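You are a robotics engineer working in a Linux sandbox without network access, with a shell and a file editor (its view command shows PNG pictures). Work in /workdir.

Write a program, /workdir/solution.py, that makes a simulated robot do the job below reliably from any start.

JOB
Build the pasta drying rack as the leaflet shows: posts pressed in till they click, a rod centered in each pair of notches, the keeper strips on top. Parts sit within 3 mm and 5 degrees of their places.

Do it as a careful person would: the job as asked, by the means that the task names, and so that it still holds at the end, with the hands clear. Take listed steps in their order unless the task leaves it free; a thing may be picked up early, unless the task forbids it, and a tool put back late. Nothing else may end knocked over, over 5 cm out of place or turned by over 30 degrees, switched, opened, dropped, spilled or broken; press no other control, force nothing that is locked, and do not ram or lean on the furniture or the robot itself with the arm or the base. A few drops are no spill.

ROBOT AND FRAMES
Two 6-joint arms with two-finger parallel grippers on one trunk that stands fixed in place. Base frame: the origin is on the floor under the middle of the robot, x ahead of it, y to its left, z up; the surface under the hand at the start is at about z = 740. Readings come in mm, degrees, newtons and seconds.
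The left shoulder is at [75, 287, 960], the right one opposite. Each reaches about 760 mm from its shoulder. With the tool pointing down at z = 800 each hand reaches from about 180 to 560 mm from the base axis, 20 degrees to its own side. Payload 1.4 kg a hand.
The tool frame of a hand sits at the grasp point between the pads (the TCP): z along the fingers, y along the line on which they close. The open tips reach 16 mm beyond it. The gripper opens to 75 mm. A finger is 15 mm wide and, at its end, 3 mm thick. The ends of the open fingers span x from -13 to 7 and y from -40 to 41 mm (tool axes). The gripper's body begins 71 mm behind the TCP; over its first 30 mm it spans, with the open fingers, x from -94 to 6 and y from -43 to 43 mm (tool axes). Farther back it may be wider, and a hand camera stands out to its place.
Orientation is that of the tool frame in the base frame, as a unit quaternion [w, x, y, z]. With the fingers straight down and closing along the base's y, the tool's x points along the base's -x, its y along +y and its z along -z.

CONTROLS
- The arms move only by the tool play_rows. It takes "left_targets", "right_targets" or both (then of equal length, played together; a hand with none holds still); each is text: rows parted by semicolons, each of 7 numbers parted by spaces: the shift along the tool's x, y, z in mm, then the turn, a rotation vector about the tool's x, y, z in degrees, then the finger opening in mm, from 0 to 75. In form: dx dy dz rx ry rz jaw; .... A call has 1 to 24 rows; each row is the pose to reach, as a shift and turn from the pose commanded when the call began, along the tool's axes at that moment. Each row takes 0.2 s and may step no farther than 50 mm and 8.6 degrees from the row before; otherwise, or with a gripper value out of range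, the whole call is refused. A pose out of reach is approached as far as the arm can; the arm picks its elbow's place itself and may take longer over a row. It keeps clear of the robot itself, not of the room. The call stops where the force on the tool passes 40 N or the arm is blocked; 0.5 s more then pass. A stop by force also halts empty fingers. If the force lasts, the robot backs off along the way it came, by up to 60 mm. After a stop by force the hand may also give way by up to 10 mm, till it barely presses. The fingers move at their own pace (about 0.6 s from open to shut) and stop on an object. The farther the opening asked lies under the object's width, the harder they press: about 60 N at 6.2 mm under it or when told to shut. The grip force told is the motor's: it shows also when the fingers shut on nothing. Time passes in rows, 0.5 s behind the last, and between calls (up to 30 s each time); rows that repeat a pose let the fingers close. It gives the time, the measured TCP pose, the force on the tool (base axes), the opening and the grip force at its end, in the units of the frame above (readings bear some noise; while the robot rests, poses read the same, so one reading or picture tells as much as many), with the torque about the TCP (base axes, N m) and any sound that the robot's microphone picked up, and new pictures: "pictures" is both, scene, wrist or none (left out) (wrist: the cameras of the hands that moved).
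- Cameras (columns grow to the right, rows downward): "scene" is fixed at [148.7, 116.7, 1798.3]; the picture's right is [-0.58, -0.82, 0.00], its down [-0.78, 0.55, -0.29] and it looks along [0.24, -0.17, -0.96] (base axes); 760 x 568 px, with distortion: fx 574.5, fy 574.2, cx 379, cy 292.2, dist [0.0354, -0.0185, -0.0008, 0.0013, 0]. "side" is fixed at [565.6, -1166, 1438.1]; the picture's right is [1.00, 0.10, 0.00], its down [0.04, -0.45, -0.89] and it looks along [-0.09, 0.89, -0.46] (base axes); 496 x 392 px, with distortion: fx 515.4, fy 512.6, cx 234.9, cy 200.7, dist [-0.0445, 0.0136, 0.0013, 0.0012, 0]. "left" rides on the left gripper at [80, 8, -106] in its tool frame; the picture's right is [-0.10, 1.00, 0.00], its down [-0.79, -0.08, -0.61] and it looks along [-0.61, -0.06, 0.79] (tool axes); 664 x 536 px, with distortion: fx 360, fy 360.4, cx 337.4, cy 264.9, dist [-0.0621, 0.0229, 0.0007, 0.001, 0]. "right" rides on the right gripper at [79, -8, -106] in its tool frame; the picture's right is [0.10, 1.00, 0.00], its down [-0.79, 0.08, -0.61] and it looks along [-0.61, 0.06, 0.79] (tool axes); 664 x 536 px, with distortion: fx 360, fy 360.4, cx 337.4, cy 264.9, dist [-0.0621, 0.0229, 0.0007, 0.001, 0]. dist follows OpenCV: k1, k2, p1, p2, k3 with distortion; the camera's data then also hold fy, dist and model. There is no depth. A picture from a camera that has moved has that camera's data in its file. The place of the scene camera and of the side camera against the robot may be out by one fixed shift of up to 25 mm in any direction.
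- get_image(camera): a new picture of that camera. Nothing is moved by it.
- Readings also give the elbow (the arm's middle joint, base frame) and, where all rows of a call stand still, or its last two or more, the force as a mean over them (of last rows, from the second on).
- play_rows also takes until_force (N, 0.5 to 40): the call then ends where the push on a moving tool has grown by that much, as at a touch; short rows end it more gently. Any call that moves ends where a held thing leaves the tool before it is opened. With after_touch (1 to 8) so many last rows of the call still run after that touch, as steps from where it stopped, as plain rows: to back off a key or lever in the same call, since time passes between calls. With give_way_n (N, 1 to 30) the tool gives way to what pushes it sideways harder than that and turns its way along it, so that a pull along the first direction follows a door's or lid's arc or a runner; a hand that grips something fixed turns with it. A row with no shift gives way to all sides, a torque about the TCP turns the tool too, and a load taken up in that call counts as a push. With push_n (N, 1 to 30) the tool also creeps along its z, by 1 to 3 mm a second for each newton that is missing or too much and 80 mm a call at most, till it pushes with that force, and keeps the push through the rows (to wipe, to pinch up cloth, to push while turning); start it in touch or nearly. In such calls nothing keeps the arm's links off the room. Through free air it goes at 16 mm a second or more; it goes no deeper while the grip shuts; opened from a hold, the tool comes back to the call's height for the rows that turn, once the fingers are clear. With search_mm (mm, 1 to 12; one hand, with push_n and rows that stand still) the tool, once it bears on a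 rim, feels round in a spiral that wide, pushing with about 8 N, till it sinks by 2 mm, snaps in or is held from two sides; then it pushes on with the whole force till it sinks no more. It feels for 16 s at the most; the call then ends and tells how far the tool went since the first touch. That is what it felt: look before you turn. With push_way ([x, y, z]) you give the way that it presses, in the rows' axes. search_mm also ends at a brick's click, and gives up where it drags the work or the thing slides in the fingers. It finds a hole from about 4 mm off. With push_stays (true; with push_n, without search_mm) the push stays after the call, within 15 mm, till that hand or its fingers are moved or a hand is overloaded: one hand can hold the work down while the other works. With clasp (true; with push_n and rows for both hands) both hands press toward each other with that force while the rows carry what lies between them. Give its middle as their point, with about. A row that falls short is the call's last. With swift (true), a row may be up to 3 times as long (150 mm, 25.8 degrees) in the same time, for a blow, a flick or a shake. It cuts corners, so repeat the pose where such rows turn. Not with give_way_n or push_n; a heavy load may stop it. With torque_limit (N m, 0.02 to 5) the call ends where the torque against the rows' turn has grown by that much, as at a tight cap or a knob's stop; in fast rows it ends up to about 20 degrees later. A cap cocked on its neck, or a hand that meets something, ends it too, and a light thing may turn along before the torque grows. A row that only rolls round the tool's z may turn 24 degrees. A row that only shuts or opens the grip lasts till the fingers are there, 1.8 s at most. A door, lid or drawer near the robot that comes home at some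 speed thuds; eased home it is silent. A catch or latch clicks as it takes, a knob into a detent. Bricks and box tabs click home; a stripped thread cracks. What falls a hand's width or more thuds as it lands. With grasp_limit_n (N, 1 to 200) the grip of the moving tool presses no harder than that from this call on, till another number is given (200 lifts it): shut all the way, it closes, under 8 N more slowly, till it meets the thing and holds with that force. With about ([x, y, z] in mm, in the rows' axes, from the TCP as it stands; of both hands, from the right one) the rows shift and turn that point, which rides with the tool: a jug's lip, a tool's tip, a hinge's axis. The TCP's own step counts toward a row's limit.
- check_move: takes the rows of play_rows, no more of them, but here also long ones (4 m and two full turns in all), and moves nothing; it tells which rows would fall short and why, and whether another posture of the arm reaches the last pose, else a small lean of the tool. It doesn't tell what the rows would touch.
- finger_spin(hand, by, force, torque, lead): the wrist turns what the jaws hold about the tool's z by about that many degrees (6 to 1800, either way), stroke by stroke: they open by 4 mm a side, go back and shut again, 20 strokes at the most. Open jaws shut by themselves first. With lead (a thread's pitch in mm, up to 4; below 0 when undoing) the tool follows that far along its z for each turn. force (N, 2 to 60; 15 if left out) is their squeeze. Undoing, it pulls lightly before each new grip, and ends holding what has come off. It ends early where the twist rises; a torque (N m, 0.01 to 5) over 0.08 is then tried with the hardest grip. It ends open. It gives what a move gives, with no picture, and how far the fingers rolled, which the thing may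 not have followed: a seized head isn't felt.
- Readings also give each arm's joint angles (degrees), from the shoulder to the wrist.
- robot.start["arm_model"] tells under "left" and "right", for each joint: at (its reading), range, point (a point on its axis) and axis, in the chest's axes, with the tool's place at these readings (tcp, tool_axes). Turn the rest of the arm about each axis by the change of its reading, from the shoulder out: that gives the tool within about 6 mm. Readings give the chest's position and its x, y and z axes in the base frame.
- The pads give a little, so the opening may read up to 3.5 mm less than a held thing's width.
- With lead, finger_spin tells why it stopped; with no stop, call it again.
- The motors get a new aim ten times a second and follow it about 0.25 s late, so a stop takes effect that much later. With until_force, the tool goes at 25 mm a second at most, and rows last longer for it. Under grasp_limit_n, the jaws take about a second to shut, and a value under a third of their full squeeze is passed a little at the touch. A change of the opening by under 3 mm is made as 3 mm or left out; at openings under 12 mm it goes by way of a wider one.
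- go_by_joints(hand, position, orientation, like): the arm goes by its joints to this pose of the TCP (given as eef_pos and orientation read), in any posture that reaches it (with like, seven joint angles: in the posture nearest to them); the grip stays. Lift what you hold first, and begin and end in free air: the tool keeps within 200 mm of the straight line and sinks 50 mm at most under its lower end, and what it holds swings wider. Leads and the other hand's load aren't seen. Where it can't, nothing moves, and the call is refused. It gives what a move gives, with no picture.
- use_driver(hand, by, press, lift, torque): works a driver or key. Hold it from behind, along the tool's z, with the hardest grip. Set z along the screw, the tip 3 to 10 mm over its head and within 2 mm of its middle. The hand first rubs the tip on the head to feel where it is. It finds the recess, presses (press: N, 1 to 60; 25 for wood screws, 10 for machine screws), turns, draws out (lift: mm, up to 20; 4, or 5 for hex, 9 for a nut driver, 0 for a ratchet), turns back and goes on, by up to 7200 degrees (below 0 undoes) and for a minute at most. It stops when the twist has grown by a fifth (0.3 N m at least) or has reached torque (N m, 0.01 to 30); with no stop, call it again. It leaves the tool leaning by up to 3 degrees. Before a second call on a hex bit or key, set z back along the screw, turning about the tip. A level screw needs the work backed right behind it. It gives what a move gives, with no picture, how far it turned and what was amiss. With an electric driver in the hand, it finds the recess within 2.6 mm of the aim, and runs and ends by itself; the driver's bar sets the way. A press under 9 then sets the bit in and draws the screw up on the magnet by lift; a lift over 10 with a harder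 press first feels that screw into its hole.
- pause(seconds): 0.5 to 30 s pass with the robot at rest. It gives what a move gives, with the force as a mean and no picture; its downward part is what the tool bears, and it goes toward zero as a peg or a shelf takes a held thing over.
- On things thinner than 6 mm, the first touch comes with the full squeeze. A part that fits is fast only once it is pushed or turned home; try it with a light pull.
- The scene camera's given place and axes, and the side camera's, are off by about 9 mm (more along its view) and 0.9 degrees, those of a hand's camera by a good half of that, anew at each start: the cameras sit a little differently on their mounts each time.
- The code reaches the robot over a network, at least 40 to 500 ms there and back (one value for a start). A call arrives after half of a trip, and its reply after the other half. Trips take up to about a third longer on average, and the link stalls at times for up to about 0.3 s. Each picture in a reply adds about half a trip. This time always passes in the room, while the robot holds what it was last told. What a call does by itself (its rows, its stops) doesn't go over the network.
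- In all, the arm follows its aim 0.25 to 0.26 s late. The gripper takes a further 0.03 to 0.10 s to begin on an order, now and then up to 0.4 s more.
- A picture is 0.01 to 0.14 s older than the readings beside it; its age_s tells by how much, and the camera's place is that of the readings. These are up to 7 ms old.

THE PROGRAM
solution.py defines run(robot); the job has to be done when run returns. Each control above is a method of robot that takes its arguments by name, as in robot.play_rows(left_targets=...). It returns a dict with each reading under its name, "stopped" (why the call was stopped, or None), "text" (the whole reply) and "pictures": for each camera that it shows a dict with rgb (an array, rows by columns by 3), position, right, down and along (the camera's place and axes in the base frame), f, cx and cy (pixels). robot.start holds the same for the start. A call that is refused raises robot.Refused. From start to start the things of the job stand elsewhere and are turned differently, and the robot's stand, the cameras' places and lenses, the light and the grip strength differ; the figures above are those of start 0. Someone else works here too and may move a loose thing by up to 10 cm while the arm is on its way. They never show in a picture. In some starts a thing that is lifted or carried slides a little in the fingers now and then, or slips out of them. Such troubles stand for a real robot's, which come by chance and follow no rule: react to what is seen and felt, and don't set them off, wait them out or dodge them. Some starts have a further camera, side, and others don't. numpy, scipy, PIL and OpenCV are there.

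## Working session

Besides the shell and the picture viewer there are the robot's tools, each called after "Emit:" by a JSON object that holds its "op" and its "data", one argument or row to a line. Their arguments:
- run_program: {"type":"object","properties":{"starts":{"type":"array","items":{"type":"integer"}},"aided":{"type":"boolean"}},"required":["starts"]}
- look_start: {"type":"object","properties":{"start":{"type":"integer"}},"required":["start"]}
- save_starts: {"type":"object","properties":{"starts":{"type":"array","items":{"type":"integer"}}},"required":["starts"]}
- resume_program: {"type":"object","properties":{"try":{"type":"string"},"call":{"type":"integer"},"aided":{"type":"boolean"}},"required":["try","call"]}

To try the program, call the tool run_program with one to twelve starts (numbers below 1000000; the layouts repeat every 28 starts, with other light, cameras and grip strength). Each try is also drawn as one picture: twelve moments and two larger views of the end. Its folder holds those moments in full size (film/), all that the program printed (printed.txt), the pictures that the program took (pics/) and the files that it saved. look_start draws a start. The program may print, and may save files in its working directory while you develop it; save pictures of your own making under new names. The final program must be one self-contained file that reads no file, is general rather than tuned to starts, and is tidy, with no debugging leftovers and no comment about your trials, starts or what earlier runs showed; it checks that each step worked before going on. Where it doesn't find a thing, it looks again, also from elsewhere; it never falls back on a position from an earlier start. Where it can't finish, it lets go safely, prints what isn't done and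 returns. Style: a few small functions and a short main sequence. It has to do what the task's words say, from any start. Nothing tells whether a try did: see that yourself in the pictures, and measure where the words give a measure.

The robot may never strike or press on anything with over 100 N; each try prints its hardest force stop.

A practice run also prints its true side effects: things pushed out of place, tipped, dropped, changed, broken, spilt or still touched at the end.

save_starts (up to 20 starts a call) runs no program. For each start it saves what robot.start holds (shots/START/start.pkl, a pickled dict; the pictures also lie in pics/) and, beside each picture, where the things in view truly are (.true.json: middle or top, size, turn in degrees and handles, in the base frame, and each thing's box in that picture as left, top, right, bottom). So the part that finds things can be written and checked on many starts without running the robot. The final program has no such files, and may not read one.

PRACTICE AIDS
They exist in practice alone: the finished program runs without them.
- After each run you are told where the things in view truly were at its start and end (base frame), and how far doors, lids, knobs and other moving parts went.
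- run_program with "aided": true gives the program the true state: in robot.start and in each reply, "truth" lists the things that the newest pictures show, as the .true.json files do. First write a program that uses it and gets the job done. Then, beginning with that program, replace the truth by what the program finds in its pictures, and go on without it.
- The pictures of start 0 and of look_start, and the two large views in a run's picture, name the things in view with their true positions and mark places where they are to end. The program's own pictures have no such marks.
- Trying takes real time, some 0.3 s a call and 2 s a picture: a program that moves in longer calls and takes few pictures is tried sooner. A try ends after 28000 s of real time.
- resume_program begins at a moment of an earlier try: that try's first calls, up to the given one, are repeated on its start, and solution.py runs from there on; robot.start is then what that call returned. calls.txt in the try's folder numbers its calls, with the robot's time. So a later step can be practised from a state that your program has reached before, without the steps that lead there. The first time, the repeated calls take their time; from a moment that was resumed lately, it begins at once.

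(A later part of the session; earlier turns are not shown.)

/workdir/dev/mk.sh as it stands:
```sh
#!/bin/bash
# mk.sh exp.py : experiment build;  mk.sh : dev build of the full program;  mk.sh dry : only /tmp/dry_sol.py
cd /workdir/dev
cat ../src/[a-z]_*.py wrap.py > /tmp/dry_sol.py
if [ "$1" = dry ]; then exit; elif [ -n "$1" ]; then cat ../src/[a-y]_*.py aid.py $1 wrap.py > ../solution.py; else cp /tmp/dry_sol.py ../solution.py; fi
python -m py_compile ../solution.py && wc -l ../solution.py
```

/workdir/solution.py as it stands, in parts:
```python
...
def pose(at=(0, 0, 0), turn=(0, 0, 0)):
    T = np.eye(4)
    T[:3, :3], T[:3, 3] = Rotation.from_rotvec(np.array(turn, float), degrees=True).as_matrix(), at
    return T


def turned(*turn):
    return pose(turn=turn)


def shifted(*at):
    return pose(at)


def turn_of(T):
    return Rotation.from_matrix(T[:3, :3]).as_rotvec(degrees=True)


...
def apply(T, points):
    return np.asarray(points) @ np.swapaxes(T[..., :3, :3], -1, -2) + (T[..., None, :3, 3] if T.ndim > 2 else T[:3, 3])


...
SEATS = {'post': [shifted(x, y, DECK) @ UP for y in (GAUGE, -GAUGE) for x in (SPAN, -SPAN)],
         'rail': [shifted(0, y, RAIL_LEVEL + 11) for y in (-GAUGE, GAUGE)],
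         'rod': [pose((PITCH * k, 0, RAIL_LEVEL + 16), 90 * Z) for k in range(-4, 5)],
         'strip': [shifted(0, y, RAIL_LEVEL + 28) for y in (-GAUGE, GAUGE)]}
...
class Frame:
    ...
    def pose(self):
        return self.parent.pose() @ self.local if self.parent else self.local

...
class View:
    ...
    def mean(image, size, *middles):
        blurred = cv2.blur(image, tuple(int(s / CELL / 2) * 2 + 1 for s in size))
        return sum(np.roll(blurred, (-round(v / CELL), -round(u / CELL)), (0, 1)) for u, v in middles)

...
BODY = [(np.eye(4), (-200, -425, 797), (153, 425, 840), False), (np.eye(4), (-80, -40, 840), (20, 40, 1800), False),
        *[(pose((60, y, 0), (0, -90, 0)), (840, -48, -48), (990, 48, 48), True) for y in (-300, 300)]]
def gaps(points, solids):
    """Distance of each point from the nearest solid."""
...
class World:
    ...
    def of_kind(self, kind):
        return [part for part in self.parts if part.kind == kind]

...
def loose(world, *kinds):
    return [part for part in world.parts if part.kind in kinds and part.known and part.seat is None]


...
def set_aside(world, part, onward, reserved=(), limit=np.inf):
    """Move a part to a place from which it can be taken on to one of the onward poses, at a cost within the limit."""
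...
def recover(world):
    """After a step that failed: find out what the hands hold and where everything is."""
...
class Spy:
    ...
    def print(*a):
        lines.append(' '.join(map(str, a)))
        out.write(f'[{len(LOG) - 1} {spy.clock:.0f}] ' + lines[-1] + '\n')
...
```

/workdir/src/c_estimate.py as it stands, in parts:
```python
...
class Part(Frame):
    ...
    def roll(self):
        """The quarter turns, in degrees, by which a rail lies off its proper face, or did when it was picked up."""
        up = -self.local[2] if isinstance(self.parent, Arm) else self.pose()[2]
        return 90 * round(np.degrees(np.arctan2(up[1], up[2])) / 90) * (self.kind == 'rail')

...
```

```bash
cd /workdir/dev; cat dry2.py; cat att.py; cat show.py; ls; ls ../runs | tail -30
```

```text
"""dry run of the whole plan on a kinematic robot with true poses; pictures only for the fixtures"""
from fake import *
import replay,sys,time,os,subprocess
KINDS=os.environ['KINDS'].split()
def dry(n,verbose):
    m=replay.module('/tmp/dry_sol.py');f=Fake(n);T=f.start['truth'];log=[]
    def pr(*a,**k):
        s=' '.join(map(str,a));log.append(s)
        if verbose and not s.startswith('  ') or verbose>1: print(s,flush=True)
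    def refind(w):
        m.rest(w)
        for p in w.parts:
            if not p.known:
                T=p.pose();p.put(pose((*T[:2,3],751),(0,0,np.degrees(np.arctan2(T[1,0],T[0,0]))))@turned(p.roll(),0,0),0);p.known=True
    import why;why.patch(m)
    m.print=pr;m.confirm=lambda *a,**k:True;m.review=refind;m.audit=lambda *a:None
    y=m.Arm.yielding;m.Arm.yielding=staticmethod(lambda j,f,p=(0,0,0):y(j,f,p)*(np.isscalar(f) and type(f) is int))
    m.Arm.friction=staticmethod(lambda q:np.full(6,1e-3));m.Arm.PLAY=np.full(6,1e-4)
    def scan(w,v,vet=None):
        if v.camera is w.cameras['scene']: v.__init__(w,'scene',f.start['pictures']['scene'])
        if not w.base.known:
            todo={k:w.of_kind(k) for k in('base','rail','strip','rod')};P=[]
            for t in T:
                k=t['name'].split()[-1];c=t['centre']
                if k=='post': P.append(np.array(c))
                if k in todo:
                    p=todo[k].pop();p.known=True;p.put(pose((c[0],c[1],dict(base=740,rail=751,strip=746,rod=758)[k]),(0,0,t['yaw']%180)),0)
            P.sort(key=lambda c:c[0]);d=P[1]-P[0];c=P[0]+1.5*d
            w.holder.put(pose((c[0],c[1],740),(0,0,np.degrees(np.arctan2(d[1],d[0])))),0);w.holder.known=True
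            for p,x in zip(w.of_kind('post'),(-105,-35,35,105)): p.put(w.holder.pose()@shifted(x,0,24)@UP,0,w.holder);p.known=True
            # line the scene camera up with the truth
            v.fit([p for p in w.parts if p.known],.2)
        return True
    def grasp(w,plan,g=m.grasp): f.grip=m.jaws_for(plan.part.kind,plan.hold)[0]-1;g(w,plan)
    m.grasp=grasp
    def fol(w,ways,forces=0,g=m.World.follow):
        g(w,ways,forces)
        if np.ndim(forces) and forces[-1]>9: w.clicks+=1
    m.World.follow=fol
    G=np.random.default_rng(n);done=set()
    def fill(w,kind,seat,g=m.fill):
        if kind in KINDS and id(seat) not in done:
            done.add(id(seat));p=min(m.loose(w,kind),key=lambda p:p.pose()[0,3]);T0=p.pose();b=p.shape.balls();S=w.solids([p,'table'])+m.BODY
            for _ in range(3000):
                h=G.uniform(0,360) if kind=='post' else np.degrees(np.arctan2(T0[1,0],T0[0,0]))+G.normal(0,20)
                T=pose((*T0[:2,3]+G.normal(0,60,2),751),(0,0,h))@turned(G.choice([90,-90,90,-90,180])*(kind=='rail'),0,0);c=apply(T,b[:,:3])
                if (m.gaps(c,S)-b[:,3]).min()>3 and (c[:,:2]>w.table[0]).all() and (c[:,:2]<w.table[1]).all():
                    p.put(T,0);p.fallen=True;pr('DROP',kind,T[:2,3].round(),round(h));break
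        try: g(w,kind,seat)
        except m.Trouble:
            if os.environ.get('WHY') and any(p.fallen for p in w.parts):
                p=[p for p in w.parts if p.fallen][0];R=m.resting_places(w,p);print('roll',p.roll(),'places',len(R),[(*T[:2,3].round().tolist(),round(np.degrees(np.arctan2(T[1,0],T[0,0])))) for T in R[:12]])
                tools,c=m.holds(p,m.STATIONS[p.kind]);print(len(tools),'holds')
                for arm in w.arms.values(): print(arm.name,'goals reachable',[int(np.isfinite(m.strain(m.stages(arm,m.alike(p.kind,T)@tools[:,None],45,30)).max(0)).sum()) for T in R])
                for arm in w.arms.values():
                    P=m.stages(arm,p.pose()@m.spins(p.kind)@tools[:,None],45,45);okh=np.isfinite(m.strain(P).max(0)).any(1);out=[]
                    for T in R:
                        Q=m.stages(arm,m.alike(p.kind,T)@tools[:,None],45,30)
                        for h,k in np.argwhere(np.isfinite(m.strain(Q).max(0))&okh[:,None])[::3]:
                            room=w.clearance(arm,Q[:,h,k],w.solids([p]),31,False,m.NO_BALLS)-[1.5,3,6,6];out.append((room.min(),room.argmin(),h,Q[room.argmin(),h,k]))
                    print(arm.name,len(out),'both');p.known=False;arm.opening=arm.width=31
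                    for r,s,h,q in sorted(out,key=lambda o:-o[0])[:40:5]: print('  goal',round(r,1),s,tools[h][:3,2],q.round(),why.why(m,w,arm,q))
                    p.known=True
                sys.exit()
                p=[p for p in w.parts if p.fallen][0];tools,c=m.holds(p,m.STATIONS[p.kind])
                for arm in w.arms.values():
                    P=m.stages(arm,p.pose()@m.spins(p.kind)@tools[:,None],m.BACK_OFF[p.kind],45);st=m.strain(P).max(0);ok=np.argwhere(np.isfinite(st));print(arm.name,len(ok),'reachable');R=[]
                    for h,k in ok[G.permutation(len(ok))[:600]]:
                        arm.opening=arm.width=m.jaws_for(p.kind,tools[h])[1];room=w.clearance(arm,P[:,h,k],w.solids([p]),arm.opening,False,m.NO_BALLS);R.append(((room-[1.5,3,6,6]).min(),h,k,(room-[1.5,3,6,6]).argmin()))
                    p.known=False
                    for r,h,k,s in sorted(R)[::-1][:6]: print(round(r,1),s,tools[h][:3,3],tools[h][:3,2],k,P[s,h,k].round(),why.why(m,w,arm,P[s,h,k]))
                    p.known=True
                sys.exit()
            raise
    fill.__name__='fill';m.fill=fill
    def complete(w,kind,g=m.complete): return kind in('post','rail') and g(w,kind)
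    m.complete=complete
    m.scan=scan;t0=time.time();res='ok'
    m.real_run(m.Spy(f));res=log[-1]
    costs=[l.split(']')[1].split()[:2] for l in log if l.startswith('fill ')]
    print(n,res,'cpu %.0f sim %.0f'%(time.time()-t0,f.clock),' '.join(a[0]+c for a,c in costs),'|',sum(l.startswith('aside') for l in log),'aside',[l for l in log if ':' in l or 'DROP' in l][:9],flush=True)
if __name__=='__main__':
    v=sum(a=='-v' for a in sys.argv)
    for n in [int(a) for a in sys.argv[1:] if a!='-v']: dry(n,v)
import sys,glob
for d in sorted(glob.glob('/workdir/runs/%s*'%sys.argv[1])):
    o=[];tr=[]
    try: L=open(d+'/dev.txt').read().split('\n')
    except: continue
    for l in L:
        s=l.split('] ',1)[-1]
        if s.startswith('fill ') or s.startswith('aside '): o.append([s.split()[1][:2] if s[0]=='f' else '~'+s.split()[1][:2],0])
        elif s.startswith('  over') and o: o[-1][1]+=1
        elif ':' in s: tr.append(l)
    last=None;t=''
    for k,n in o: t+=(' '+k+':' if k!=last else ',')+str(n);last=k
    print(d.split('/')[-1],t,'|',len(tr),L[-2].split(']')[0] if len(L)>1 else '')
    if len(sys.argv)>2:
        for l in tr[:int(sys.argv[2])]: print('     ',l)
"""show.py run i j k ... : overlays of the fits for the pictures of these calls"""
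from lib import *
import replay,sys
want=[int(a) for a in sys.argv[2:]];ims={}
def hook(m,v,i,t):
    for k in want:
        if np.array_equal(v.picture['rgb'][::50,::50],P[k]):
            im=replay.overlay(m,v);im=cv2.resize(im,(664,536),interpolation=cv2.INTER_AREA);cv2.putText(im,str(k),(5,25),0,.8,(255,255,0),2);ims[k]=im
P={i:p['rgb'][::50,::50] for i,c,p in pics(sys.argv[1]) if i in want}
replay.go(sys.argv[1],max(want)+4,hook)
for i,c,p in pics(sys.argv[1]):
    if i in want and i not in ims: ims[i]=cv2.resize(gamma(p['rgb'],.75),(664,536))
im=grid([ims[k] for k in want],3 if len(want)>4 else 2);save(im)
a.py
aid.py
aims.py
arm006.pkl
att.py
ax2.py
axial.py
base.py
cal0.pkl
cal0.py
calls.py
cast.py
cast2.py
det.py
drops.py
dry.py
dry2.py
e1.py
e2.py
e3.py
e4.py
e5.py
e6.py
ed.py
errs.py
fake.py
first.py
ft.py
geo.py
keep.py
keep2.py
lastscene.py
lay.py
lead2.py
lead3.py
lead4.py
leads.py
lib.py
lost.py
mk.sh
mkd.sh
mont.py
moved.py
mv.py
pl.py
plate.py
recal.py
replay.py
rp.py
rwhy.py
sc.py
show.py
slides.py
t.py
t2.py
tip.py
vis.py
why.py
wrap.py
x1.py
x2.py
018_start59
018_start61
019_start40
019_start41
019_start45
019_start55
020_start100
020_start101
020_start102
020_start103
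020_start104
020_start105
020_start106
020_start107
020_start108
020_start109
020_start110
020_start111
021_start112
021_start113
021_start114
021_start115
021_start116
021_start117
021_start118
021_start119
021_start120
021_start121
021_start122
021_start129
```

```bash
cd /workdir/dev; cat > tipexp.py <<'EOF'


# ---- DEV: lays the rails on a wrong face, and pretends that things were moved, to practise the recovery
plain_complete = complete


def complete(world, kind):
    global TIPPING
    if kind == 'rail':
        g = np.random.default_rng(int(abs(world.robot.start['left_eef_pos'][0]) * 1000))
        for rail, times in zip(sorted(world.of_kind('rail'), key=lambda r: r.pose()[0, 3]), (1, g.integers(1, 3))):
            TIPPING = -56
            for k in range(times):
                if not rail.roll():
                    sign = g.choice([-1e-3, 1e-3])
                    rail.roll = lambda: sign
                try:
                    print('TIP', set_aside(world, rail, []))
                except Trouble as t:
                    print('TIP', t)
                vars(rail).pop('roll', None)
                recover(world)
                print('TIPPED', rail.known, rail.roll(), rail.pose()[:3, 3], [r.roll() for r in world.of_kind('rail')])
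            TIPPING = 56
    return kind in ('post', 'rail') and plain_complete(world, kind)
EOF
./mk.sh; cat tipexp.py >> ../solution.py; python -m py_compile ../solution.py
```

```text
1977 ../solution.py
```

Emit:
{"op": "run_program", "data": {
  "starts": [39,40,41,42],
  "aided": true
}}

```text
start 39: the program ran to its end; ended at 1212 s after 562 calls; force stops 0; side effects: none; picture: runs/022_start39/film.png
truly, at the start (base frame, mm): pasta rack base middle [505.0, 104.0, 753.0], turned -91.0 degrees; notched rail middle [371.0, 99.0, 751.0], turned -93.0 degrees; keeper strip middle [470.0, -114.0, 746.0], turned 0.0 degrees; notched rail middle [291.0, 205.0, 751.0], turned -85.0 degrees; keeper strip middle [483.0, -200.0, 746.0], turned 175.0 degrees; drying rod middle [411.0, 477.0, 758.0], turned -90.0 degrees; drying rod middle [446.0, 477.0, 758.0], turned -90.0 degrees; drying rod middle [481.0, 477.0, 758.0], turned -90.0 degrees; drying rod middle [516.0, 477.0, 758.0], turned -90.0 degrees; drying rod middle [549.0, 477.0, 758.0], turned -90.0 degrees; drying rod middle [586.0, 477.0, 758.0], turned -90.0 degrees; drying rod middle [621.0, 477.0, 758.0], turned -90.0 degrees; drying rod middle [654.0, 476.0, 758.0], turned -90.0 degrees; drying rod middle [691.0, 476.0, 758.0], turned -90.0 degrees; rack post middle [344.0, -302.0, 872.0], turned -86.0 degrees; rack post middle [414.0, -297.0, 872.0], turned -86.0 degrees
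truly, at the end (base frame, mm): pasta rack base middle [345.0, 122.0, 753.0], turned -92.0 degrees; notched rail middle [283.0, 125.0, 968.0], turned 88.0 degrees; keeper strip middle [470.0, -114.0, 746.0], turned 0.0 degrees; notched rail middle [407.0, 120.0, 968.0], turned -92.0 degrees; keeper strip middle [483.0, -200.0, 746.0], turned 175.0 degrees; drying rod middle [412.0, 477.0, 758.0], turned -90.0 degrees; drying rod middle [446.0, 477.0, 758.0], turned -90.0 degrees; drying rod middle [481.0, 477.0, 758.0], turned -90.0 degrees; drying rod middle [516.0, 477.0, 758.0], turned -90.0 degrees; drying rod middle [549.0, 477.0, 758.0], turned -90.0 degrees; drying rod middle [586.0, 477.0, 758.0], turned -90.0 degrees; drying rod middle [621.0, 477.0, 758.0], turned -90.0 degrees; drying rod middle [654.0, 476.0, 758.0], turned -90.0 degrees; drying rod middle [691.0, 476.0, 758.0], turned -90.0 degrees; rack post middle [288.0, 284.0, 875.0], turned 10.0 degrees; rack post middle [402.0, -40.0, 875.0], turned -51.0 degrees
Not done: 9 rods to place, 2 strips to place | troubles 3 real 1714 cpu 261

start 40: the program ran to its end; ended at 852 s after 431 calls; force stops 0; side effects: none; picture: runs/022_start40/film.png
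truly, at the start (base frame, mm): pasta rack base middle [471.0, -25.0, 753.0], turned -87.0 degrees; notched rail middle [334.0, -65.0, 751.0], turned -91.0 degrees; keeper strip middle [565.0, -274.0, 746.0], turned 1.0 degrees; notched rail middle [278.0, -60.0, 751.0], turned -92.0 degrees; keeper strip middle [455.0, -347.0, 746.0], turned 0.0 degrees; drying rod middle [300.0, 276.0, 758.0], turned -81.0 degrees; drying rod middle [335.0, 282.0, 758.0], turned -81.0 degrees; drying rod middle [369.0, 287.0, 758.0], turned -81.0 degrees; drying rod middle [404.0, 293.0, 758.0], turned -81.0 degrees; drying rod middle [436.0, 298.0, 758.0], turned -81.0 degrees; drying rod middle [473.0, 304.0, 758.0], turned -81.0 degrees; drying rod middle [507.0, 310.0, 758.0], turned -81.0 degrees; drying rod middle [539.0, 316.0, 758.0], turned -81.0 degrees; drying rod middle [576.0, 322.0, 758.0], turned -81.0 degrees; rack post middle [361.0, -417.0, 872.0], turned -104.0 degrees; rack post middle [429.0, -433.0, 872.0], turned -104.0 degrees
truly, at the end (base frame, mm): pasta rack base middle [338.0, -34.0, 753.0], turned -92.0 degrees; notched rail middle [400.0, -37.0, 968.0], turned -92.0 degrees; keeper strip middle [565.0, -274.0, 746.0], turned 1.0 degrees; notched rail middle [277.0, -32.0, 968.0], turned 88.0 degrees; keeper strip middle [455.0, -347.0, 746.0], turned 0.0 degrees; drying rod middle [300.0, 276.0, 758.0], turned -81.0 degrees; drying rod middle [335.0, 282.0, 758.0], turned -81.0 degrees; drying rod middle [369.0, 287.0, 758.0], turned -81.0 degrees; drying rod middle [404.0, 293.0, 758.0], turned -81.0 degrees; drying rod middle [436.0, 298.0, 758.0], turned -81.0 degrees; drying rod middle [473.0, 304.0, 758.0], turned -81.0 degrees; drying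 rod middle [507.0, 310.0, 758.0], turned -81.0 degrees; drying rod middle [539.0, 316.0, 758.0], turned -81.0 degrees; drying rod middle [576.0, 322.0, 758.0], turned -81.0 degrees; rack post middle [271.0, -192.0, 875.0], turned -70.0 degrees; rack post middle [282.0, 128.0, 875.0], turned -31.0 degrees
Not done: 9 rods to place, 2 strips to place | troubles 1 real 1212 cpu 149

start 41: the program ran to its end; ended at 941 s after 477 calls; force stops 0; side effects: none; picture: runs/022_start41/film.png
truly, at the start (base frame, mm): pasta rack base middle [376.0, 157.0, 753.0], turned -93.0 degrees; notched rail middle [246.0, 160.0, 751.0], turned -90.0 degrees; keeper strip middle [406.0, -77.0, 746.0], turned -4.0 degrees; notched rail middle [173.0, 183.0, 751.0], turned 89.0 degrees; keeper strip middle [415.0, -134.0, 746.0], turned 2.0 degrees; drying rod middle [225.0, 531.0, 758.0], turned -101.0 degrees; drying rod middle [260.0, 524.0, 758.0], turned -101.0 degrees; drying rod middle [294.0, 518.0, 758.0], turned -101.0 degrees; drying rod middle [328.0, 511.0, 758.0], turned -101.0 degrees; drying rod middle [360.0, 504.0, 758.0], turned -101.0 degrees; drying rod middle [397.0, 497.0, 758.0], turned -101.0 degrees; drying rod middle [431.0, 490.0, 758.0], turned -101.0 degrees; drying rod middle [463.0, 484.0, 758.0], turned -101.0 degrees; drying rod middle [500.0, 477.0, 758.0], turned -101.0 degrees; rack post middle [325.0, -257.0, 872.0], turned -83.0 degrees; rack post middle [394.0, -249.0, 872.0], turned -83.0 degrees
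truly, at the end (base frame, mm): pasta rack base middle [376.0, 157.0, 753.0], turned -93.0 degrees; notched rail middle [314.0, 160.0, 968.0], turned 87.0 degrees; keeper strip middle [406.0, -77.0, 746.0], turned -4.0 degrees; notched rail middle [438.0, 154.0, 968.0], turned 87.0 degrees; keeper strip middle [415.0, -134.0, 746.0], turned 2.0 degrees; drying rod middle [225.0, 531.0, 758.0], turned -101.0 degrees; drying rod middle [260.0, 524.0, 758.0], turned -101.0 degrees; drying rod middle [294.0, 518.0, 758.0], turned -101.0 degrees; drying rod middle [328.0, 511.0, 758.0], turned -101.0 degrees; drying rod middle [360.0, 504.0, 758.0], turned -101.0 degrees; drying rod middle [397.0, 497.0, 758.0], turned -101.0 degrees; drying rod middle [431.0, 490.0, 758.0], turned -101.0 degrees; drying rod middle [463.0, 484.0, 758.0], turned -101.0 degrees; drying rod middle [500.0, 477.0, 758.0], turned -101.0 degrees; rack post middle [323.0, 320.0, 875.0], turned 18.0 degrees; rack post middle [447.0, 313.0, 875.0], turned -53.0 degrees
Not done: 9 rods to place, 2 strips to place | troubles 2 real 1306 cpu 200

start 42: the program ran to its end; ended at 1140 s after 542 calls; force stops 0; side effects: none; picture: runs/022_start42/film.png
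truly, at the start (base frame, mm): pasta rack base middle [463.0, 167.0, 753.0], turned -83.0 degrees; notched rail middle [299.0, 149.0, 751.0], turned -92.0 degrees; keeper strip middle [436.0, -79.0, 746.0], turned 7.0 degrees; notched rail middle [240.0, 186.0, 751.0], turned -87.0 degrees; keeper strip middle [219.0, -193.0, 746.0], turned -87.0 degrees; drying rod middle [288.0, 494.0, 758.0], turned -88.0 degrees; drying rod middle [323.0, 496.0, 758.0], turned -88.0 degrees; drying rod middle [358.0, 497.0, 758.0], turned -88.0 degrees; drying rod middle [393.0, 498.0, 758.0], turned -88.0 degrees; drying rod middle [425.0, 500.0, 758.0], turned -88.0 degrees; drying rod middle [463.0, 501.0, 758.0], turned -88.0 degrees; drying rod middle [498.0, 503.0, 758.0], turned -88.0 degrees; drying rod middle [530.0, 504.0, 758.0], turned -88.0 degrees; drying rod middle [568.0, 506.0, 758.0], turned -88.0 degrees; rack post middle [361.0, -225.0, 872.0], turned -77.0 degrees; rack post middle [429.0, -209.0, 872.0], turned -77.0 degrees
truly, at the end (base frame, mm): pasta rack base middle [358.0, 166.0, 753.0], turned -88.0 degrees; notched rail middle [296.0, 165.0, 968.0], turned -88.0 degrees; keeper strip middle [436.0, -79.0, 746.0], turned 7.0 degrees; notched rail middle [420.0, 169.0, 968.0], turned 92.0 degrees; keeper strip middle [219.0, -193.0, 746.0], turned -87.0 degrees; drying rod middle [288.0, 494.0, 758.0], turned -88.0 degrees; drying rod middle [323.0, 496.0, 758.0], turned -88.0 degrees; drying rod middle [358.0, 497.0, 758.0], turned -88.0 degrees; drying rod middle [393.0, 498.0, 758.0], turned -88.0 degrees; drying rod middle [425.0, 500.0, 758.0], turned -88.0 degrees; drying rod middle [463.0, 501.0, 758.0], turned -88.0 degrees; drying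 rod middle [498.0, 503.0, 758.0], turned -88.0 degrees; drying rod middle [530.0, 504.0, 758.0], turned -88.0 degrees; drying rod middle [568.0, 505.0, 758.0], turned -88.0 degrees; rack post middle [290.0, 324.0, 875.0], turned 13.0 degrees; rack post middle [301.0, 4.0, 875.0], turned -60.0 degrees
Not done: 9 rods to place, 2 strips to place | troubles 3 real 1596 cpu 245
```

```bash
cd /workdir; for s in 39 40 41 42; do echo == $s; grep -E "TIP|aside|examined|: |fill rail" runs/022_start$s/dev.txt | cut -c1-170; done
```

```text
== 39
[133 275] aside rail right 1.0 [ 575.08 -390.82  751.  ] 1.7 [-20.51   0.     9.68] [ 0.42  0.   -0.91]
[155 320] aside rail left 0.6 [558.99 400.93 775.05] 2.5 [18.5   0.    9.33] [-0.26  0.   -0.97]
[332 657] aside rail left 64.7 [562.19 108.13 757.5 ] 0.0 [22.47 -0.   17.77] [-0.34  0.   -0.94]
[350 692] TIP a rail has moved on being put down
[358 720]   examined rail True 290 279 [554.56 102.79 751.09] [-0.42  0.91  0.  ] [-0.91 -0.42  0.  ]
[358 720] TIPPED True -90 [554.56 102.79 751.09] [0, -90]
[358 720] aside rail right 64.9 [ 493.81 -420.61  757.5 ] 0.0 [-22.47  -0.    17.77] [ 0.34  0.   -0.94]
[376 771] TIP a rail has moved on being put down
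[384 797]   examined rail True 242 238 [ 489.96 -411.9   750.68] [ 0.98  0.18 -0.  ] [-0.18  0.98  0.01]
[384 797] TIPPED True -90 [ 489.96 -411.9   750.68] [-90, -90]
[384 797] aside rail right 203.5 [ 497.01 -436.51  757.5 ] 0.0 [-19.02 -17.15   0.  ] [ 0.17  0.98 -0.  ]
[404 848] TIP a rail has moved on being put down
[409 863]   examined rail True 89 88 [ 495.8  -426.68  750.4 ] [ 0.99  0.1  -0.  ] [-0.  0. -1.]
[409 863] TIPPED True -180 [ 495.8  -426.68  750.4 ] [-180, -90]
[409 863] aside rail right 176.5 [ 531.71 -408.08  757.5 ] 0.0 [-20.7   -0.   -17.53] [0.26 0.   0.97]
[427 909] fill: a rail has moved on being put down
[432 925]   examined rail True 112 112 [ 528.56 -400.4   750.25] [0.99 0.14 0.  ] [ 0.14 -0.99  0.  ]
[432 925] aside rail right 37.7 [ 471.82 -405.08  757.5 ] 0.0 [-20.7   17.53   0.  ] [ 0.26 -0.97 -0.  ]
[451 973] fill: a rail has moved on being put down
[457 991]   examined rail True 291 258 [ 468.38 -397.37  750.28] [ 0.96  0.29 -0.  ] [ 0.01 -0.    1.  ]
[457 991] fill rail [  0. -62.] right 4.6 [-55.72   0.     9.2 ] [ 0.64  0.   -0.77] t 990.6
[503 1073] aside rail right 53.6 [ 544.73 -391.8   757.5 ] 0.0 [-78.54 -16.64   0.  ] [-0.09  1.   -0.  ]
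[522 1118] fill: a rail has moved on being put down
[528 1136]   examined rail True 354 345 [ 543.73 -382.01  750.61] [-0.94 -0.35  0.  ] [0. 0. 1.]
[528 1136] fill rail [ 0. 62.] right 1.8 [-8.28  0.    9.2 ] [-0.64  0.   -0.77] t 1135.5
[562 1212] Not done: 9 rods to place, 2 strips to place
== 40
[134 266] aside rail left 0.4 [460.06 225.19 774.99] 1.7 [18.5   0.    9.33] [-0.26  0.   -0.97]
[156 310] aside rail left 0.3 [457.57 456.75 751.  ] 1.7 [17.58  0.    8.95] [-0.17  0.   -0.98]
[313 583] aside rail left 64.6 [585.84 -21.46 757.5 ] 0.0 [-9.53  0.   17.77] [-0.34 -0.   -0.94]
[332 621] TIP a rail has moved on being put down
[340 646]   examined rail True 340 329 [577.3  -21.81 751.06] [-0.11  0.99  0.  ] [-0.99 -0.11 -0.  ]
[340 646] TIPPED True -90 [577.3  -21.81 751.06] [0, -90]
[340 646] TIP False
[340 646] TIPPED True 0 [460.42 224.55 774.84] [0, -90]
[340 646] TIP False
[340 646] TIPPED True 0 [460.42 224.55 774.84] [0, -90]
[340 646] fill rail [  0. -62.] left 4.4 [-8.28  0.    9.2 ] [-0.64  0.   -0.77] t 645.5
[369 708] aside rail right 43.9 [ 444.3  -591.54  757.5 ] 0.0 [-17.46 -16.64   0.  ] [ 0.09  1.   -0.  ]
[388 750] fill: a rail has moved on being put down
[395 768]   examined rail True 341 330 [ 443.92 -579.96  750.46] [-1.  0. -0.] [-0.  0.  1.]
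[395 768] fill rail [ 0. 62.] right 1.6 [-9.35  0.    9.5 ] [-0.57  0.   -0.82] t 768.5
[431 852] Not done: 9 rods to place, 2 strips to place
== 41
[286 513] TIP False
[286 513] TIPPED True 0 [165.16 183.02 750.87] [0, 0]
[286 513] aside rail right 64.9 [ 578.17 -359.01  757.5 ] 0.0 [-22.47  -0.    17.77] [ 0.34  0.   -0.94]
[306 571] TIP a rail has moved on being put down
[313 589]   examined rail True 134 134 [ 578.3  -352.1   750.21] [ 0.98  0.19 -0.  ] [-0.19  0.98  0.  ]
[313 589] TIPPED True -90 [ 578.3  -352.1   750.21] [-90, 0]
[313 589] aside rail left 13.5 [197.82 216.12 751.  ] 9.3 [-16.    -2.78  18.37] [ 0.    0.17 -0.98]
[338 659] fill rail [  0. -62.] left 24.5 [16.    5.47 18.76] [ 0.   -0.34 -0.94] t 658.9
[350 680] fill: out of the left arm's reach
[350 680] aside rail left 0.2 [227.65 192.84 751.  ] 8.6 [15.7  -1.81 20.02] [-0.    0.02 -1.  ]
[360 701] fill rail [  0. -62.] right 8.4 [-56.77   0.     8.77] [ 0.71  0.   -0.71] t 700.9
[393 765] aside rail right 39.0 [ 175.29 -111.26  757.5 ] 0.0 [  5.69 -17.86   0.  ] [ 0.5   0.87 -0.  ]
[413 811] fill: a rail has moved on being put down
[419 828]   examined rail True 249 249 [ 185.67 -112.25  752.92] [0.06 1.   0.02] [-0.01 -0.02  1.  ]
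[419 828] aside rail right 13.4 [ 554.92 -323.83  751.  ] 2.9 [16.   0.  17.5] [ 0. -0. -1.]
[440 881] fill rail [ 0. 62.] right 2.9 [55.72  0.    9.2 ] [-0.64  0.   -0.77] t 881.1
[477 942] Not done: 9 rods to place, 2 strips to place
== 42
[134 259] aside rail right 0.6 [ 516.8  -304.32  751.  ] 2.3 [-19.48   0.     9.57] [ 0.34  0.   -0.94]
[155 296] aside rail left 0.6 [423.51 438.67 775.06] 3.6 [-15.26   0.     8.44] [-0.09  0.   -1.  ]
[322 603] aside rail left 64.7 [544.8  159.39 757.5 ] 0.0 [-9.53  0.   17.77] [-0.34 -0.   -0.94]
[341 639] TIP a rail has moved on being put down
[349 668]   examined rail True 284 278 [537.88 156.14 750.88] [-0.41  0.91  0.  ] [-0.91 -0.41 -0.01]
[349 668] TIPPED True -90 [537.88 156.14 750.88] [0, -90]
[349 668] aside rail right 64.8 [ 585.49 -344.91  757.5 ] 0.0 [-22.47  -0.    17.77] [ 0.34  0.   -0.94]
[367 715] TIP a rail has moved on being put down
[374 738]   examined rail True 278 276 [ 583.86 -337.56  750.02] [ 0.98  0.21 -0.  ] [-0.21  0.98 -0.01]
[374 738] TIPPED True -90 [ 583.86 -337.56  750.02] [-90, -90]
[374 738] aside rail right 203.6 [ 593.15 -275.78  757.5 ] 0.0 [-22.47 -17.77   0.  ] [ 0.34  0.94 -0.  ]
[392 785] TIP a rail has moved on being put down
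[397 801]   examined rail True 58 58 [ 588.19 -269.43  749.7 ] [0.78 0.62 0.  ] [ 0.01 -0.01 -1.  ]
[397 801] TIPPED True 180 [ 588.19 -269.43  749.7 ] [180, -90]
[397 801] aside rail left 40.7 [528.84 161.54 757.5 ] 0.0 [-12.98 -17.15   0.  ] [-0.17  0.98 -0.  ]
[419 859] fill: a rail has moved on being put down
[426 885]   examined rail True 353 333 [518.24 162.51 750.82] [-0.05 -1.   -0.  ] [-0.01 -0.    1.  ]
[426 885] fill rail [  0. -62.] left 5.8 [9.35 0.   9.5 ] [ 0.57  0.   -0.82] t 885.4
[457 946] aside rail right 176.8 [ 539.9  -319.22  757.5 ] 0.0 [-22.47   0.   -17.77] [ 0.34 -0.    0.94]
[475 977] fill: a rail has moved on being put down
[482 999]   examined rail True 233 233 [ 536.26 -310.55  750.24] [0.9  0.43 0.  ] [ 0.43 -0.9   0.01]
[482 999] aside rail right 37.8 [ 529.33 -331.93  757.5 ] 0.0 [-20.7   17.53   0.  ] [ 0.26 -0.97 -0.  ]
[501 1046] fill: a rail has moved on being put down
[506 1061]   examined rail True 171 171 [ 525.8  -322.25  750.74] [ 0.97  0.24 -0.  ] [ 0.   -0.01  1.  ]
[506 1061] fill rail [ 0. 62.] right 3.0 [-55.72   0.     9.2 ] [ 0.64  0.   -0.77] t 1061.3
[542 1140] Not done: 9 rods to place, 2 strips to place
```

```bash
cd /workdir/dev; cat > moveexp.py <<'EOF'


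# ---- DEV: pretends that things were moved, to practise the recovery
plain_fill, MOVED = fill, {}


def fill(world, kind, seat):
    g = MOVED.setdefault('g', np.random.default_rng(int(abs(world.robot.start['left_eef_pos'][0]) * 1000)))
    if kind not in MOVED or kind == 'post' and MOVED[kind] == 1 and seat is SEATS['post'][1]:
        MOVED[kind] = MOVED.get(kind, 0) + 1
        if kind == 'post':
            MOVED.setdefault('first', g.integers(2))
            things = [[world.holder], [world.base]][(MOVED['first'] + MOVED[kind]) % 2]
        else:
            things = loose(world, kind)
            things = things if kind == 'rod' else sorted(things, key=lambda p: p.pose()[0, 3])[:1]
        own = [p for p in world.parts if p in things or p.parent in things]
        solids = world.solids(own + ['table', ('batten', -75), ('batten', 75)] if kind == 'rod' else own + ['table']) + BODY
        points = np.concatenate([apply(p.pose(), np.linspace(p.shape.solids[:, :3].min(0) * [1, s, 0], p.shape.solids[:, 3:6].max(0) * [1, -s, 0], 30)) for p in things for s in (1, -1)])
        c = points.mean(0)
        for _ in range(500):
            a = g.uniform(0, 7)
            D = shifted(*c + g.uniform(35, 100) * np.array([np.cos(a), np.sin(a), 0])) @ turned(0, 0, g.uniform(-15, 15)) @ shifted(*-c)
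            P = apply(D, points)
            if gaps(P, solids).min() > 20 and (P[:, :2] > world.table[0]).all() and (P[:, :2] < world.table[1]).all():
                for p in things:
                    p.local = D @ p.local
                if kind == 'rod':
                    for x in (-75, 75):
                        T, *box = world.fixtures['batten', x]
                        world.fixtures['batten', x] = (D @ T, *box)
                print('MOVED', things[0].kind, c, apply(D, c) - c, turn_of(D))
                break
    plain_fill(world, kind, seat)
EOF
./mk.sh; cat moveexp.py >> ../solution.py; python -m py_compile ../solution.py
```

```text
1977 ../solution.py
```

Emit:
{"op": "run_program", "data": {
  "starts": [43,44,45,46],
  "aided": true
}}

```text
start 43: the program ran to its end; ended at 1652 s after 733 calls; force stops 0; side effects: none; picture: runs/023_start43/film.png
truly, at the start (base frame, mm): pasta rack base middle [449.0, 25.0, 753.0], turned -97.0 degrees; notched rail middle [289.0, 6.0, 751.0], turned -87.0 degrees; keeper strip middle [388.0, -206.0, 746.0], turned 1.0 degrees; notched rail middle [227.0, 28.0, 751.0], turned -93.0 degrees; keeper strip middle [404.0, -259.0, 746.0], turned 1.0 degrees; drying rod middle [281.0, 369.0, 758.0], turned -93.0 degrees; drying rod middle [316.0, 367.0, 758.0], turned -93.0 degrees; drying rod middle [351.0, 365.0, 758.0], turned -93.0 degrees; drying rod middle [386.0, 363.0, 758.0], turned -93.0 degrees; drying rod middle [418.0, 361.0, 758.0], turned -93.0 degrees; drying rod middle [456.0, 359.0, 758.0], turned -93.0 degrees; drying rod middle [491.0, 357.0, 758.0], turned -93.0 degrees; drying rod middle [523.0, 356.0, 758.0], turned -93.0 degrees; drying rod middle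 [561.0, 353.0, 758.0], turned -93.0 degrees; rack post middle [375.0, -387.0, 872.0], turned -87.0 degrees; rack post middle [445.0, -383.0, 872.0], turned -87.0 degrees
truly, at the end (base frame, mm): pasta rack base middle [356.0, 36.0, 753.0], turned -92.0 degrees; notched rail middle [419.0, 34.0, 968.0], turned -92.0 degrees; keeper strip middle [388.0, -206.0, 746.0], turned 1.0 degrees; notched rail middle [421.0, 431.0, 775.0], turned -3.0 degrees; keeper strip middle [404.0, -259.0, 746.0], turned 1.0 degrees; drying rod middle [279.0, 369.0, 758.0], turned -93.0 degrees; drying rod middle [316.0, 367.0, 758.0], turned -93.0 degrees; drying rod middle [351.0, 365.0, 758.0], turned -93.0 degrees; drying rod middle [386.0, 363.0, 758.0], turned -93.0 degrees; drying rod middle [418.0, 361.0, 758.0], turned -93.0 degrees; drying rod middle [456.0, 359.0, 758.0], turned -93.0 degrees; drying rod middle [491.0, 357.0, 758.0], turned -93.0 degrees; drying rod middle [523.0, 356.0, 758.0], turned -93.0 degrees; drying rod middle [560.0, 353.0, 758.0], turned -93.0 degrees; rack post middle [423.0, 194.0, 875.0], turned 16.0 degrees; rack post middle [289.0, -122.0, 875.0], turned -32.0 degrees
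Not done: 1 rails to place, 9 rods to place, 2 strips to place | troubles 10 real 2044 cpu 284

start 44: the program ran to its end; ended at 1866 s after 895 calls; force stops 0; side effects: none; picture: runs/023_start44/film.png
truly, at the start (base frame, mm): pasta rack base middle [418.0, 155.0, 753.0], turned -101.0 degrees; notched rail middle [265.0, 143.0, 751.0], turned -92.0 degrees; keeper strip middle [371.0, -76.0, 746.0], turned -3.0 degrees; notched rail middle [206.0, 218.0, 751.0], turned -89.0 degrees; keeper strip middle [389.0, -144.0, 746.0], turned -2.0 degrees; drying rod middle [298.0, 467.0, 758.0], turned -64.0 degrees; drying rod middle [330.0, 482.0, 758.0], turned -64.0 degrees; drying rod middle [361.0, 497.0, 758.0], turned -64.0 degrees; drying rod middle [393.0, 512.0, 758.0], turned -64.0 degrees; drying rod middle [422.0, 526.0, 758.0], turned -64.0 degrees; drying rod middle [456.0, 543.0, 758.0], turned -64.0 degrees; drying rod middle [488.0, 558.0, 758.0], turned -64.0 degrees; drying rod middle [517.0, 572.0, 758.0], turned -64.0 degrees; drying rod middle [551.0, 588.0, 758.0], turned -64.0 degrees; rack post middle [269.0, -251.0, 872.0], turned -80.0 degrees; rack post middle [339.0, -239.0, 872.0], turned -81.0 degrees
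truly, at the end (base frame, mm): pasta rack base middle [365.0, 153.0, 753.0], turned -91.0 degrees; notched rail middle [427.0, 152.0, 968.0], turned -91.0 degrees; keeper strip middle [303.0, 155.0, 985.0], turned -91.0 degrees; notched rail middle [303.0, 155.0, 968.0], turned 89.0 degrees; keeper strip middle [427.0, 151.0, 985.0], turned -91.0 degrees; drying rod middle [363.0, 26.0, 972.0], turned 179.0 degrees; drying rod middle [361.0, 58.0, 972.0], turned 178.0 degrees; drying rod middle [363.0, 89.0, 973.0], turned 179.0 degrees; drying rod middle [369.0, 281.0, 972.0], turned 179.0 degrees; drying rod middle [365.0, 121.0, 972.0], turned 179.0 degrees; drying rod middle [364.0, 153.0, 973.0], turned 179.0 degrees; drying rod middle [365.0, 186.0, 972.0], turned 179.0 degrees; drying rod middle [366.0, 217.0, 972.0], turned 179.0 degrees; drying rod middle [368.0, 249.0, 972.0], turned 179.0 degrees; rack post middle [307.0, 315.0, 875.0], turned 21.0 degrees; rack post middle [423.0, -8.0, 875.0], turned -40.0 degrees
The rack is built. | troubles 3 real 2703 cpu 423

start 45: the program ran to its end; ended at 1829 s after 785 calls; force stops 0; side effects: none; picture: runs/023_start45/film.png
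truly, at the start (base frame, mm): pasta rack base middle [367.0, 15.0, 753.0], turned -92.0 degrees; notched rail middle [242.0, -16.0, 751.0], turned -88.0 degrees; keeper strip middle [439.0, -237.0, 746.0], turned 1.0 degrees; notched rail middle [177.0, 22.0, 751.0], turned -86.0 degrees; keeper strip middle [388.0, -289.0, 746.0], turned -1.0 degrees; drying rod middle [206.0, 377.0, 758.0], turned -97.0 degrees; drying rod middle [241.0, 372.0, 758.0], turned -97.0 degrees; drying rod middle [275.0, 367.0, 758.0], turned -97.0 degrees; drying rod middle [310.0, 363.0, 758.0], turned -97.0 degrees; drying rod middle [342.0, 359.0, 758.0], turned -97.0 degrees; drying rod middle [379.0, 354.0, 758.0], turned -97.0 degrees; drying rod middle [414.0, 349.0, 758.0], turned -97.0 degrees; drying rod middle [446.0, 345.0, 758.0], turned -97.0 degrees; drying rod middle [483.0, 340.0, 758.0], turned -97.0 degrees; rack post middle [283.0, -374.0, 872.0], turned -86.0 degrees; rack post middle [353.0, -369.0, 872.0], turned -86.0 degrees
truly, at the end (base frame, mm): pasta rack base middle [338.0, 14.0, 753.0], turned -92.0 degrees; notched rail middle [399.0, 11.0, 968.0], turned -93.0 degrees; keeper strip middle [276.0, 17.0, 985.0], turned 88.0 degrees; notched rail middle [276.0, 17.0, 968.0], turned -92.0 degrees; keeper strip middle [400.0, 12.0, 985.0], turned 88.0 degrees; drying rod middle [342.0, 110.0, 972.0], turned 177.0 degrees; drying rod middle [341.0, 78.0, 972.0], turned 177.0 degrees; drying rod middle [333.0, -113.0, 972.0], turned 177.0 degrees; drying rod middle [335.0, -82.0, 972.0], turned 177.0 degrees; drying rod middle [343.0, 142.0, 973.0], turned 177.0 degrees; drying rod middle [336.0, -50.0, 972.0], turned 177.0 degrees; drying rod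 middle [337.0, -18.0, 972.0], turned 178.0 degrees; drying rod middle [338.0, 14.0, 972.0], turned 177.0 degrees; drying rod middle [339.0, 47.0, 972.0], turned 177.0 degrees; rack post middle [407.0, 172.0, 875.0], turned 16.0 degrees; rack post middle [269.0, -143.0, 875.0], turned -49.0 degrees
The rack is built. | troubles 3 real 2536 cpu 324

start 46: the program ran to its end; ended at 1492 s after 851 calls; force stops 0; side effects: none; picture: runs/023_start46/film.png
truly, at the start (base frame, mm): pasta rack base middle [616.0, -8.0, 753.0], turned -91.0 degrees; notched rail middle [407.0, -3.0, 751.0], turned -92.0 degrees; keeper strip middle [480.0, -56.0, 746.0], turned 85.0 degrees; notched rail middle [331.0, -25.0, 751.0], turned -94.0 degrees; keeper strip middle [497.0, -282.0, 746.0], turned -6.0 degrees; drying rod middle [351.0, 385.0, 758.0], turned -107.0 degrees; drying rod middle [385.0, 374.0, 758.0], turned -107.0 degrees; drying rod middle [418.0, 364.0, 758.0], turned -107.0 degrees; drying rod middle [452.0, 354.0, 758.0], turned -107.0 degrees; drying rod middle [483.0, 344.0, 758.0], turned -107.0 degrees; drying rod middle [519.0, 333.0, 758.0], turned -107.0 degrees; drying rod middle [552.0, 323.0, 758.0], turned -107.0 degrees; drying rod middle [583.0, 313.0, 758.0], turned -107.0 degrees; drying rod middle [619.0, 302.0, 758.0], turned -107.0 degrees; rack post middle [349.0, -387.0, 872.0], turned -102.0 degrees; rack post middle [417.0, -401.0, 872.0], turned -102.0 degrees
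truly, at the end (base frame, mm): pasta rack base middle [406.0, -12.0, 753.0], turned -91.0 degrees; notched rail middle [468.0, -12.0, 968.0], turned -91.0 degrees; keeper strip middle [344.0, -11.0, 985.0], turned 89.0 degrees; notched rail middle [344.0, -10.0, 968.0], turned -91.0 degrees; keeper strip middle [467.0, -12.0, 985.0], turned 89.0 degrees; drying rod middle [407.0, -43.0, 972.0], turned 179.0 degrees; drying rod middle [406.0, -75.0, 972.0], turned 179.0 degrees; drying rod middle [406.0, -140.0, 972.0], turned 179.0 degrees; drying rod middle [404.0, -108.0, 972.0], turned 179.0 degrees; drying rod middle [407.0, 116.0, 973.0], turned 179.0 degrees; drying rod middle [405.0, -11.0, 972.0], turned 179.0 degrees; drying rod middle [406.0, 20.0, 973.0], turned 179.0 degrees; drying rod middle [407.0, 52.0, 972.0], turned 179.0 degrees; drying rod middle [407.0, 85.0, 972.0], turned 179.0 degrees; rack post middle [469.0, 148.0, 875.0], turned 0.0 degrees; rack post middle [342.0, -171.0, 875.0], turned -60.0 degrees
The rack is built. | troubles 2 real 2251 cpu 321
```

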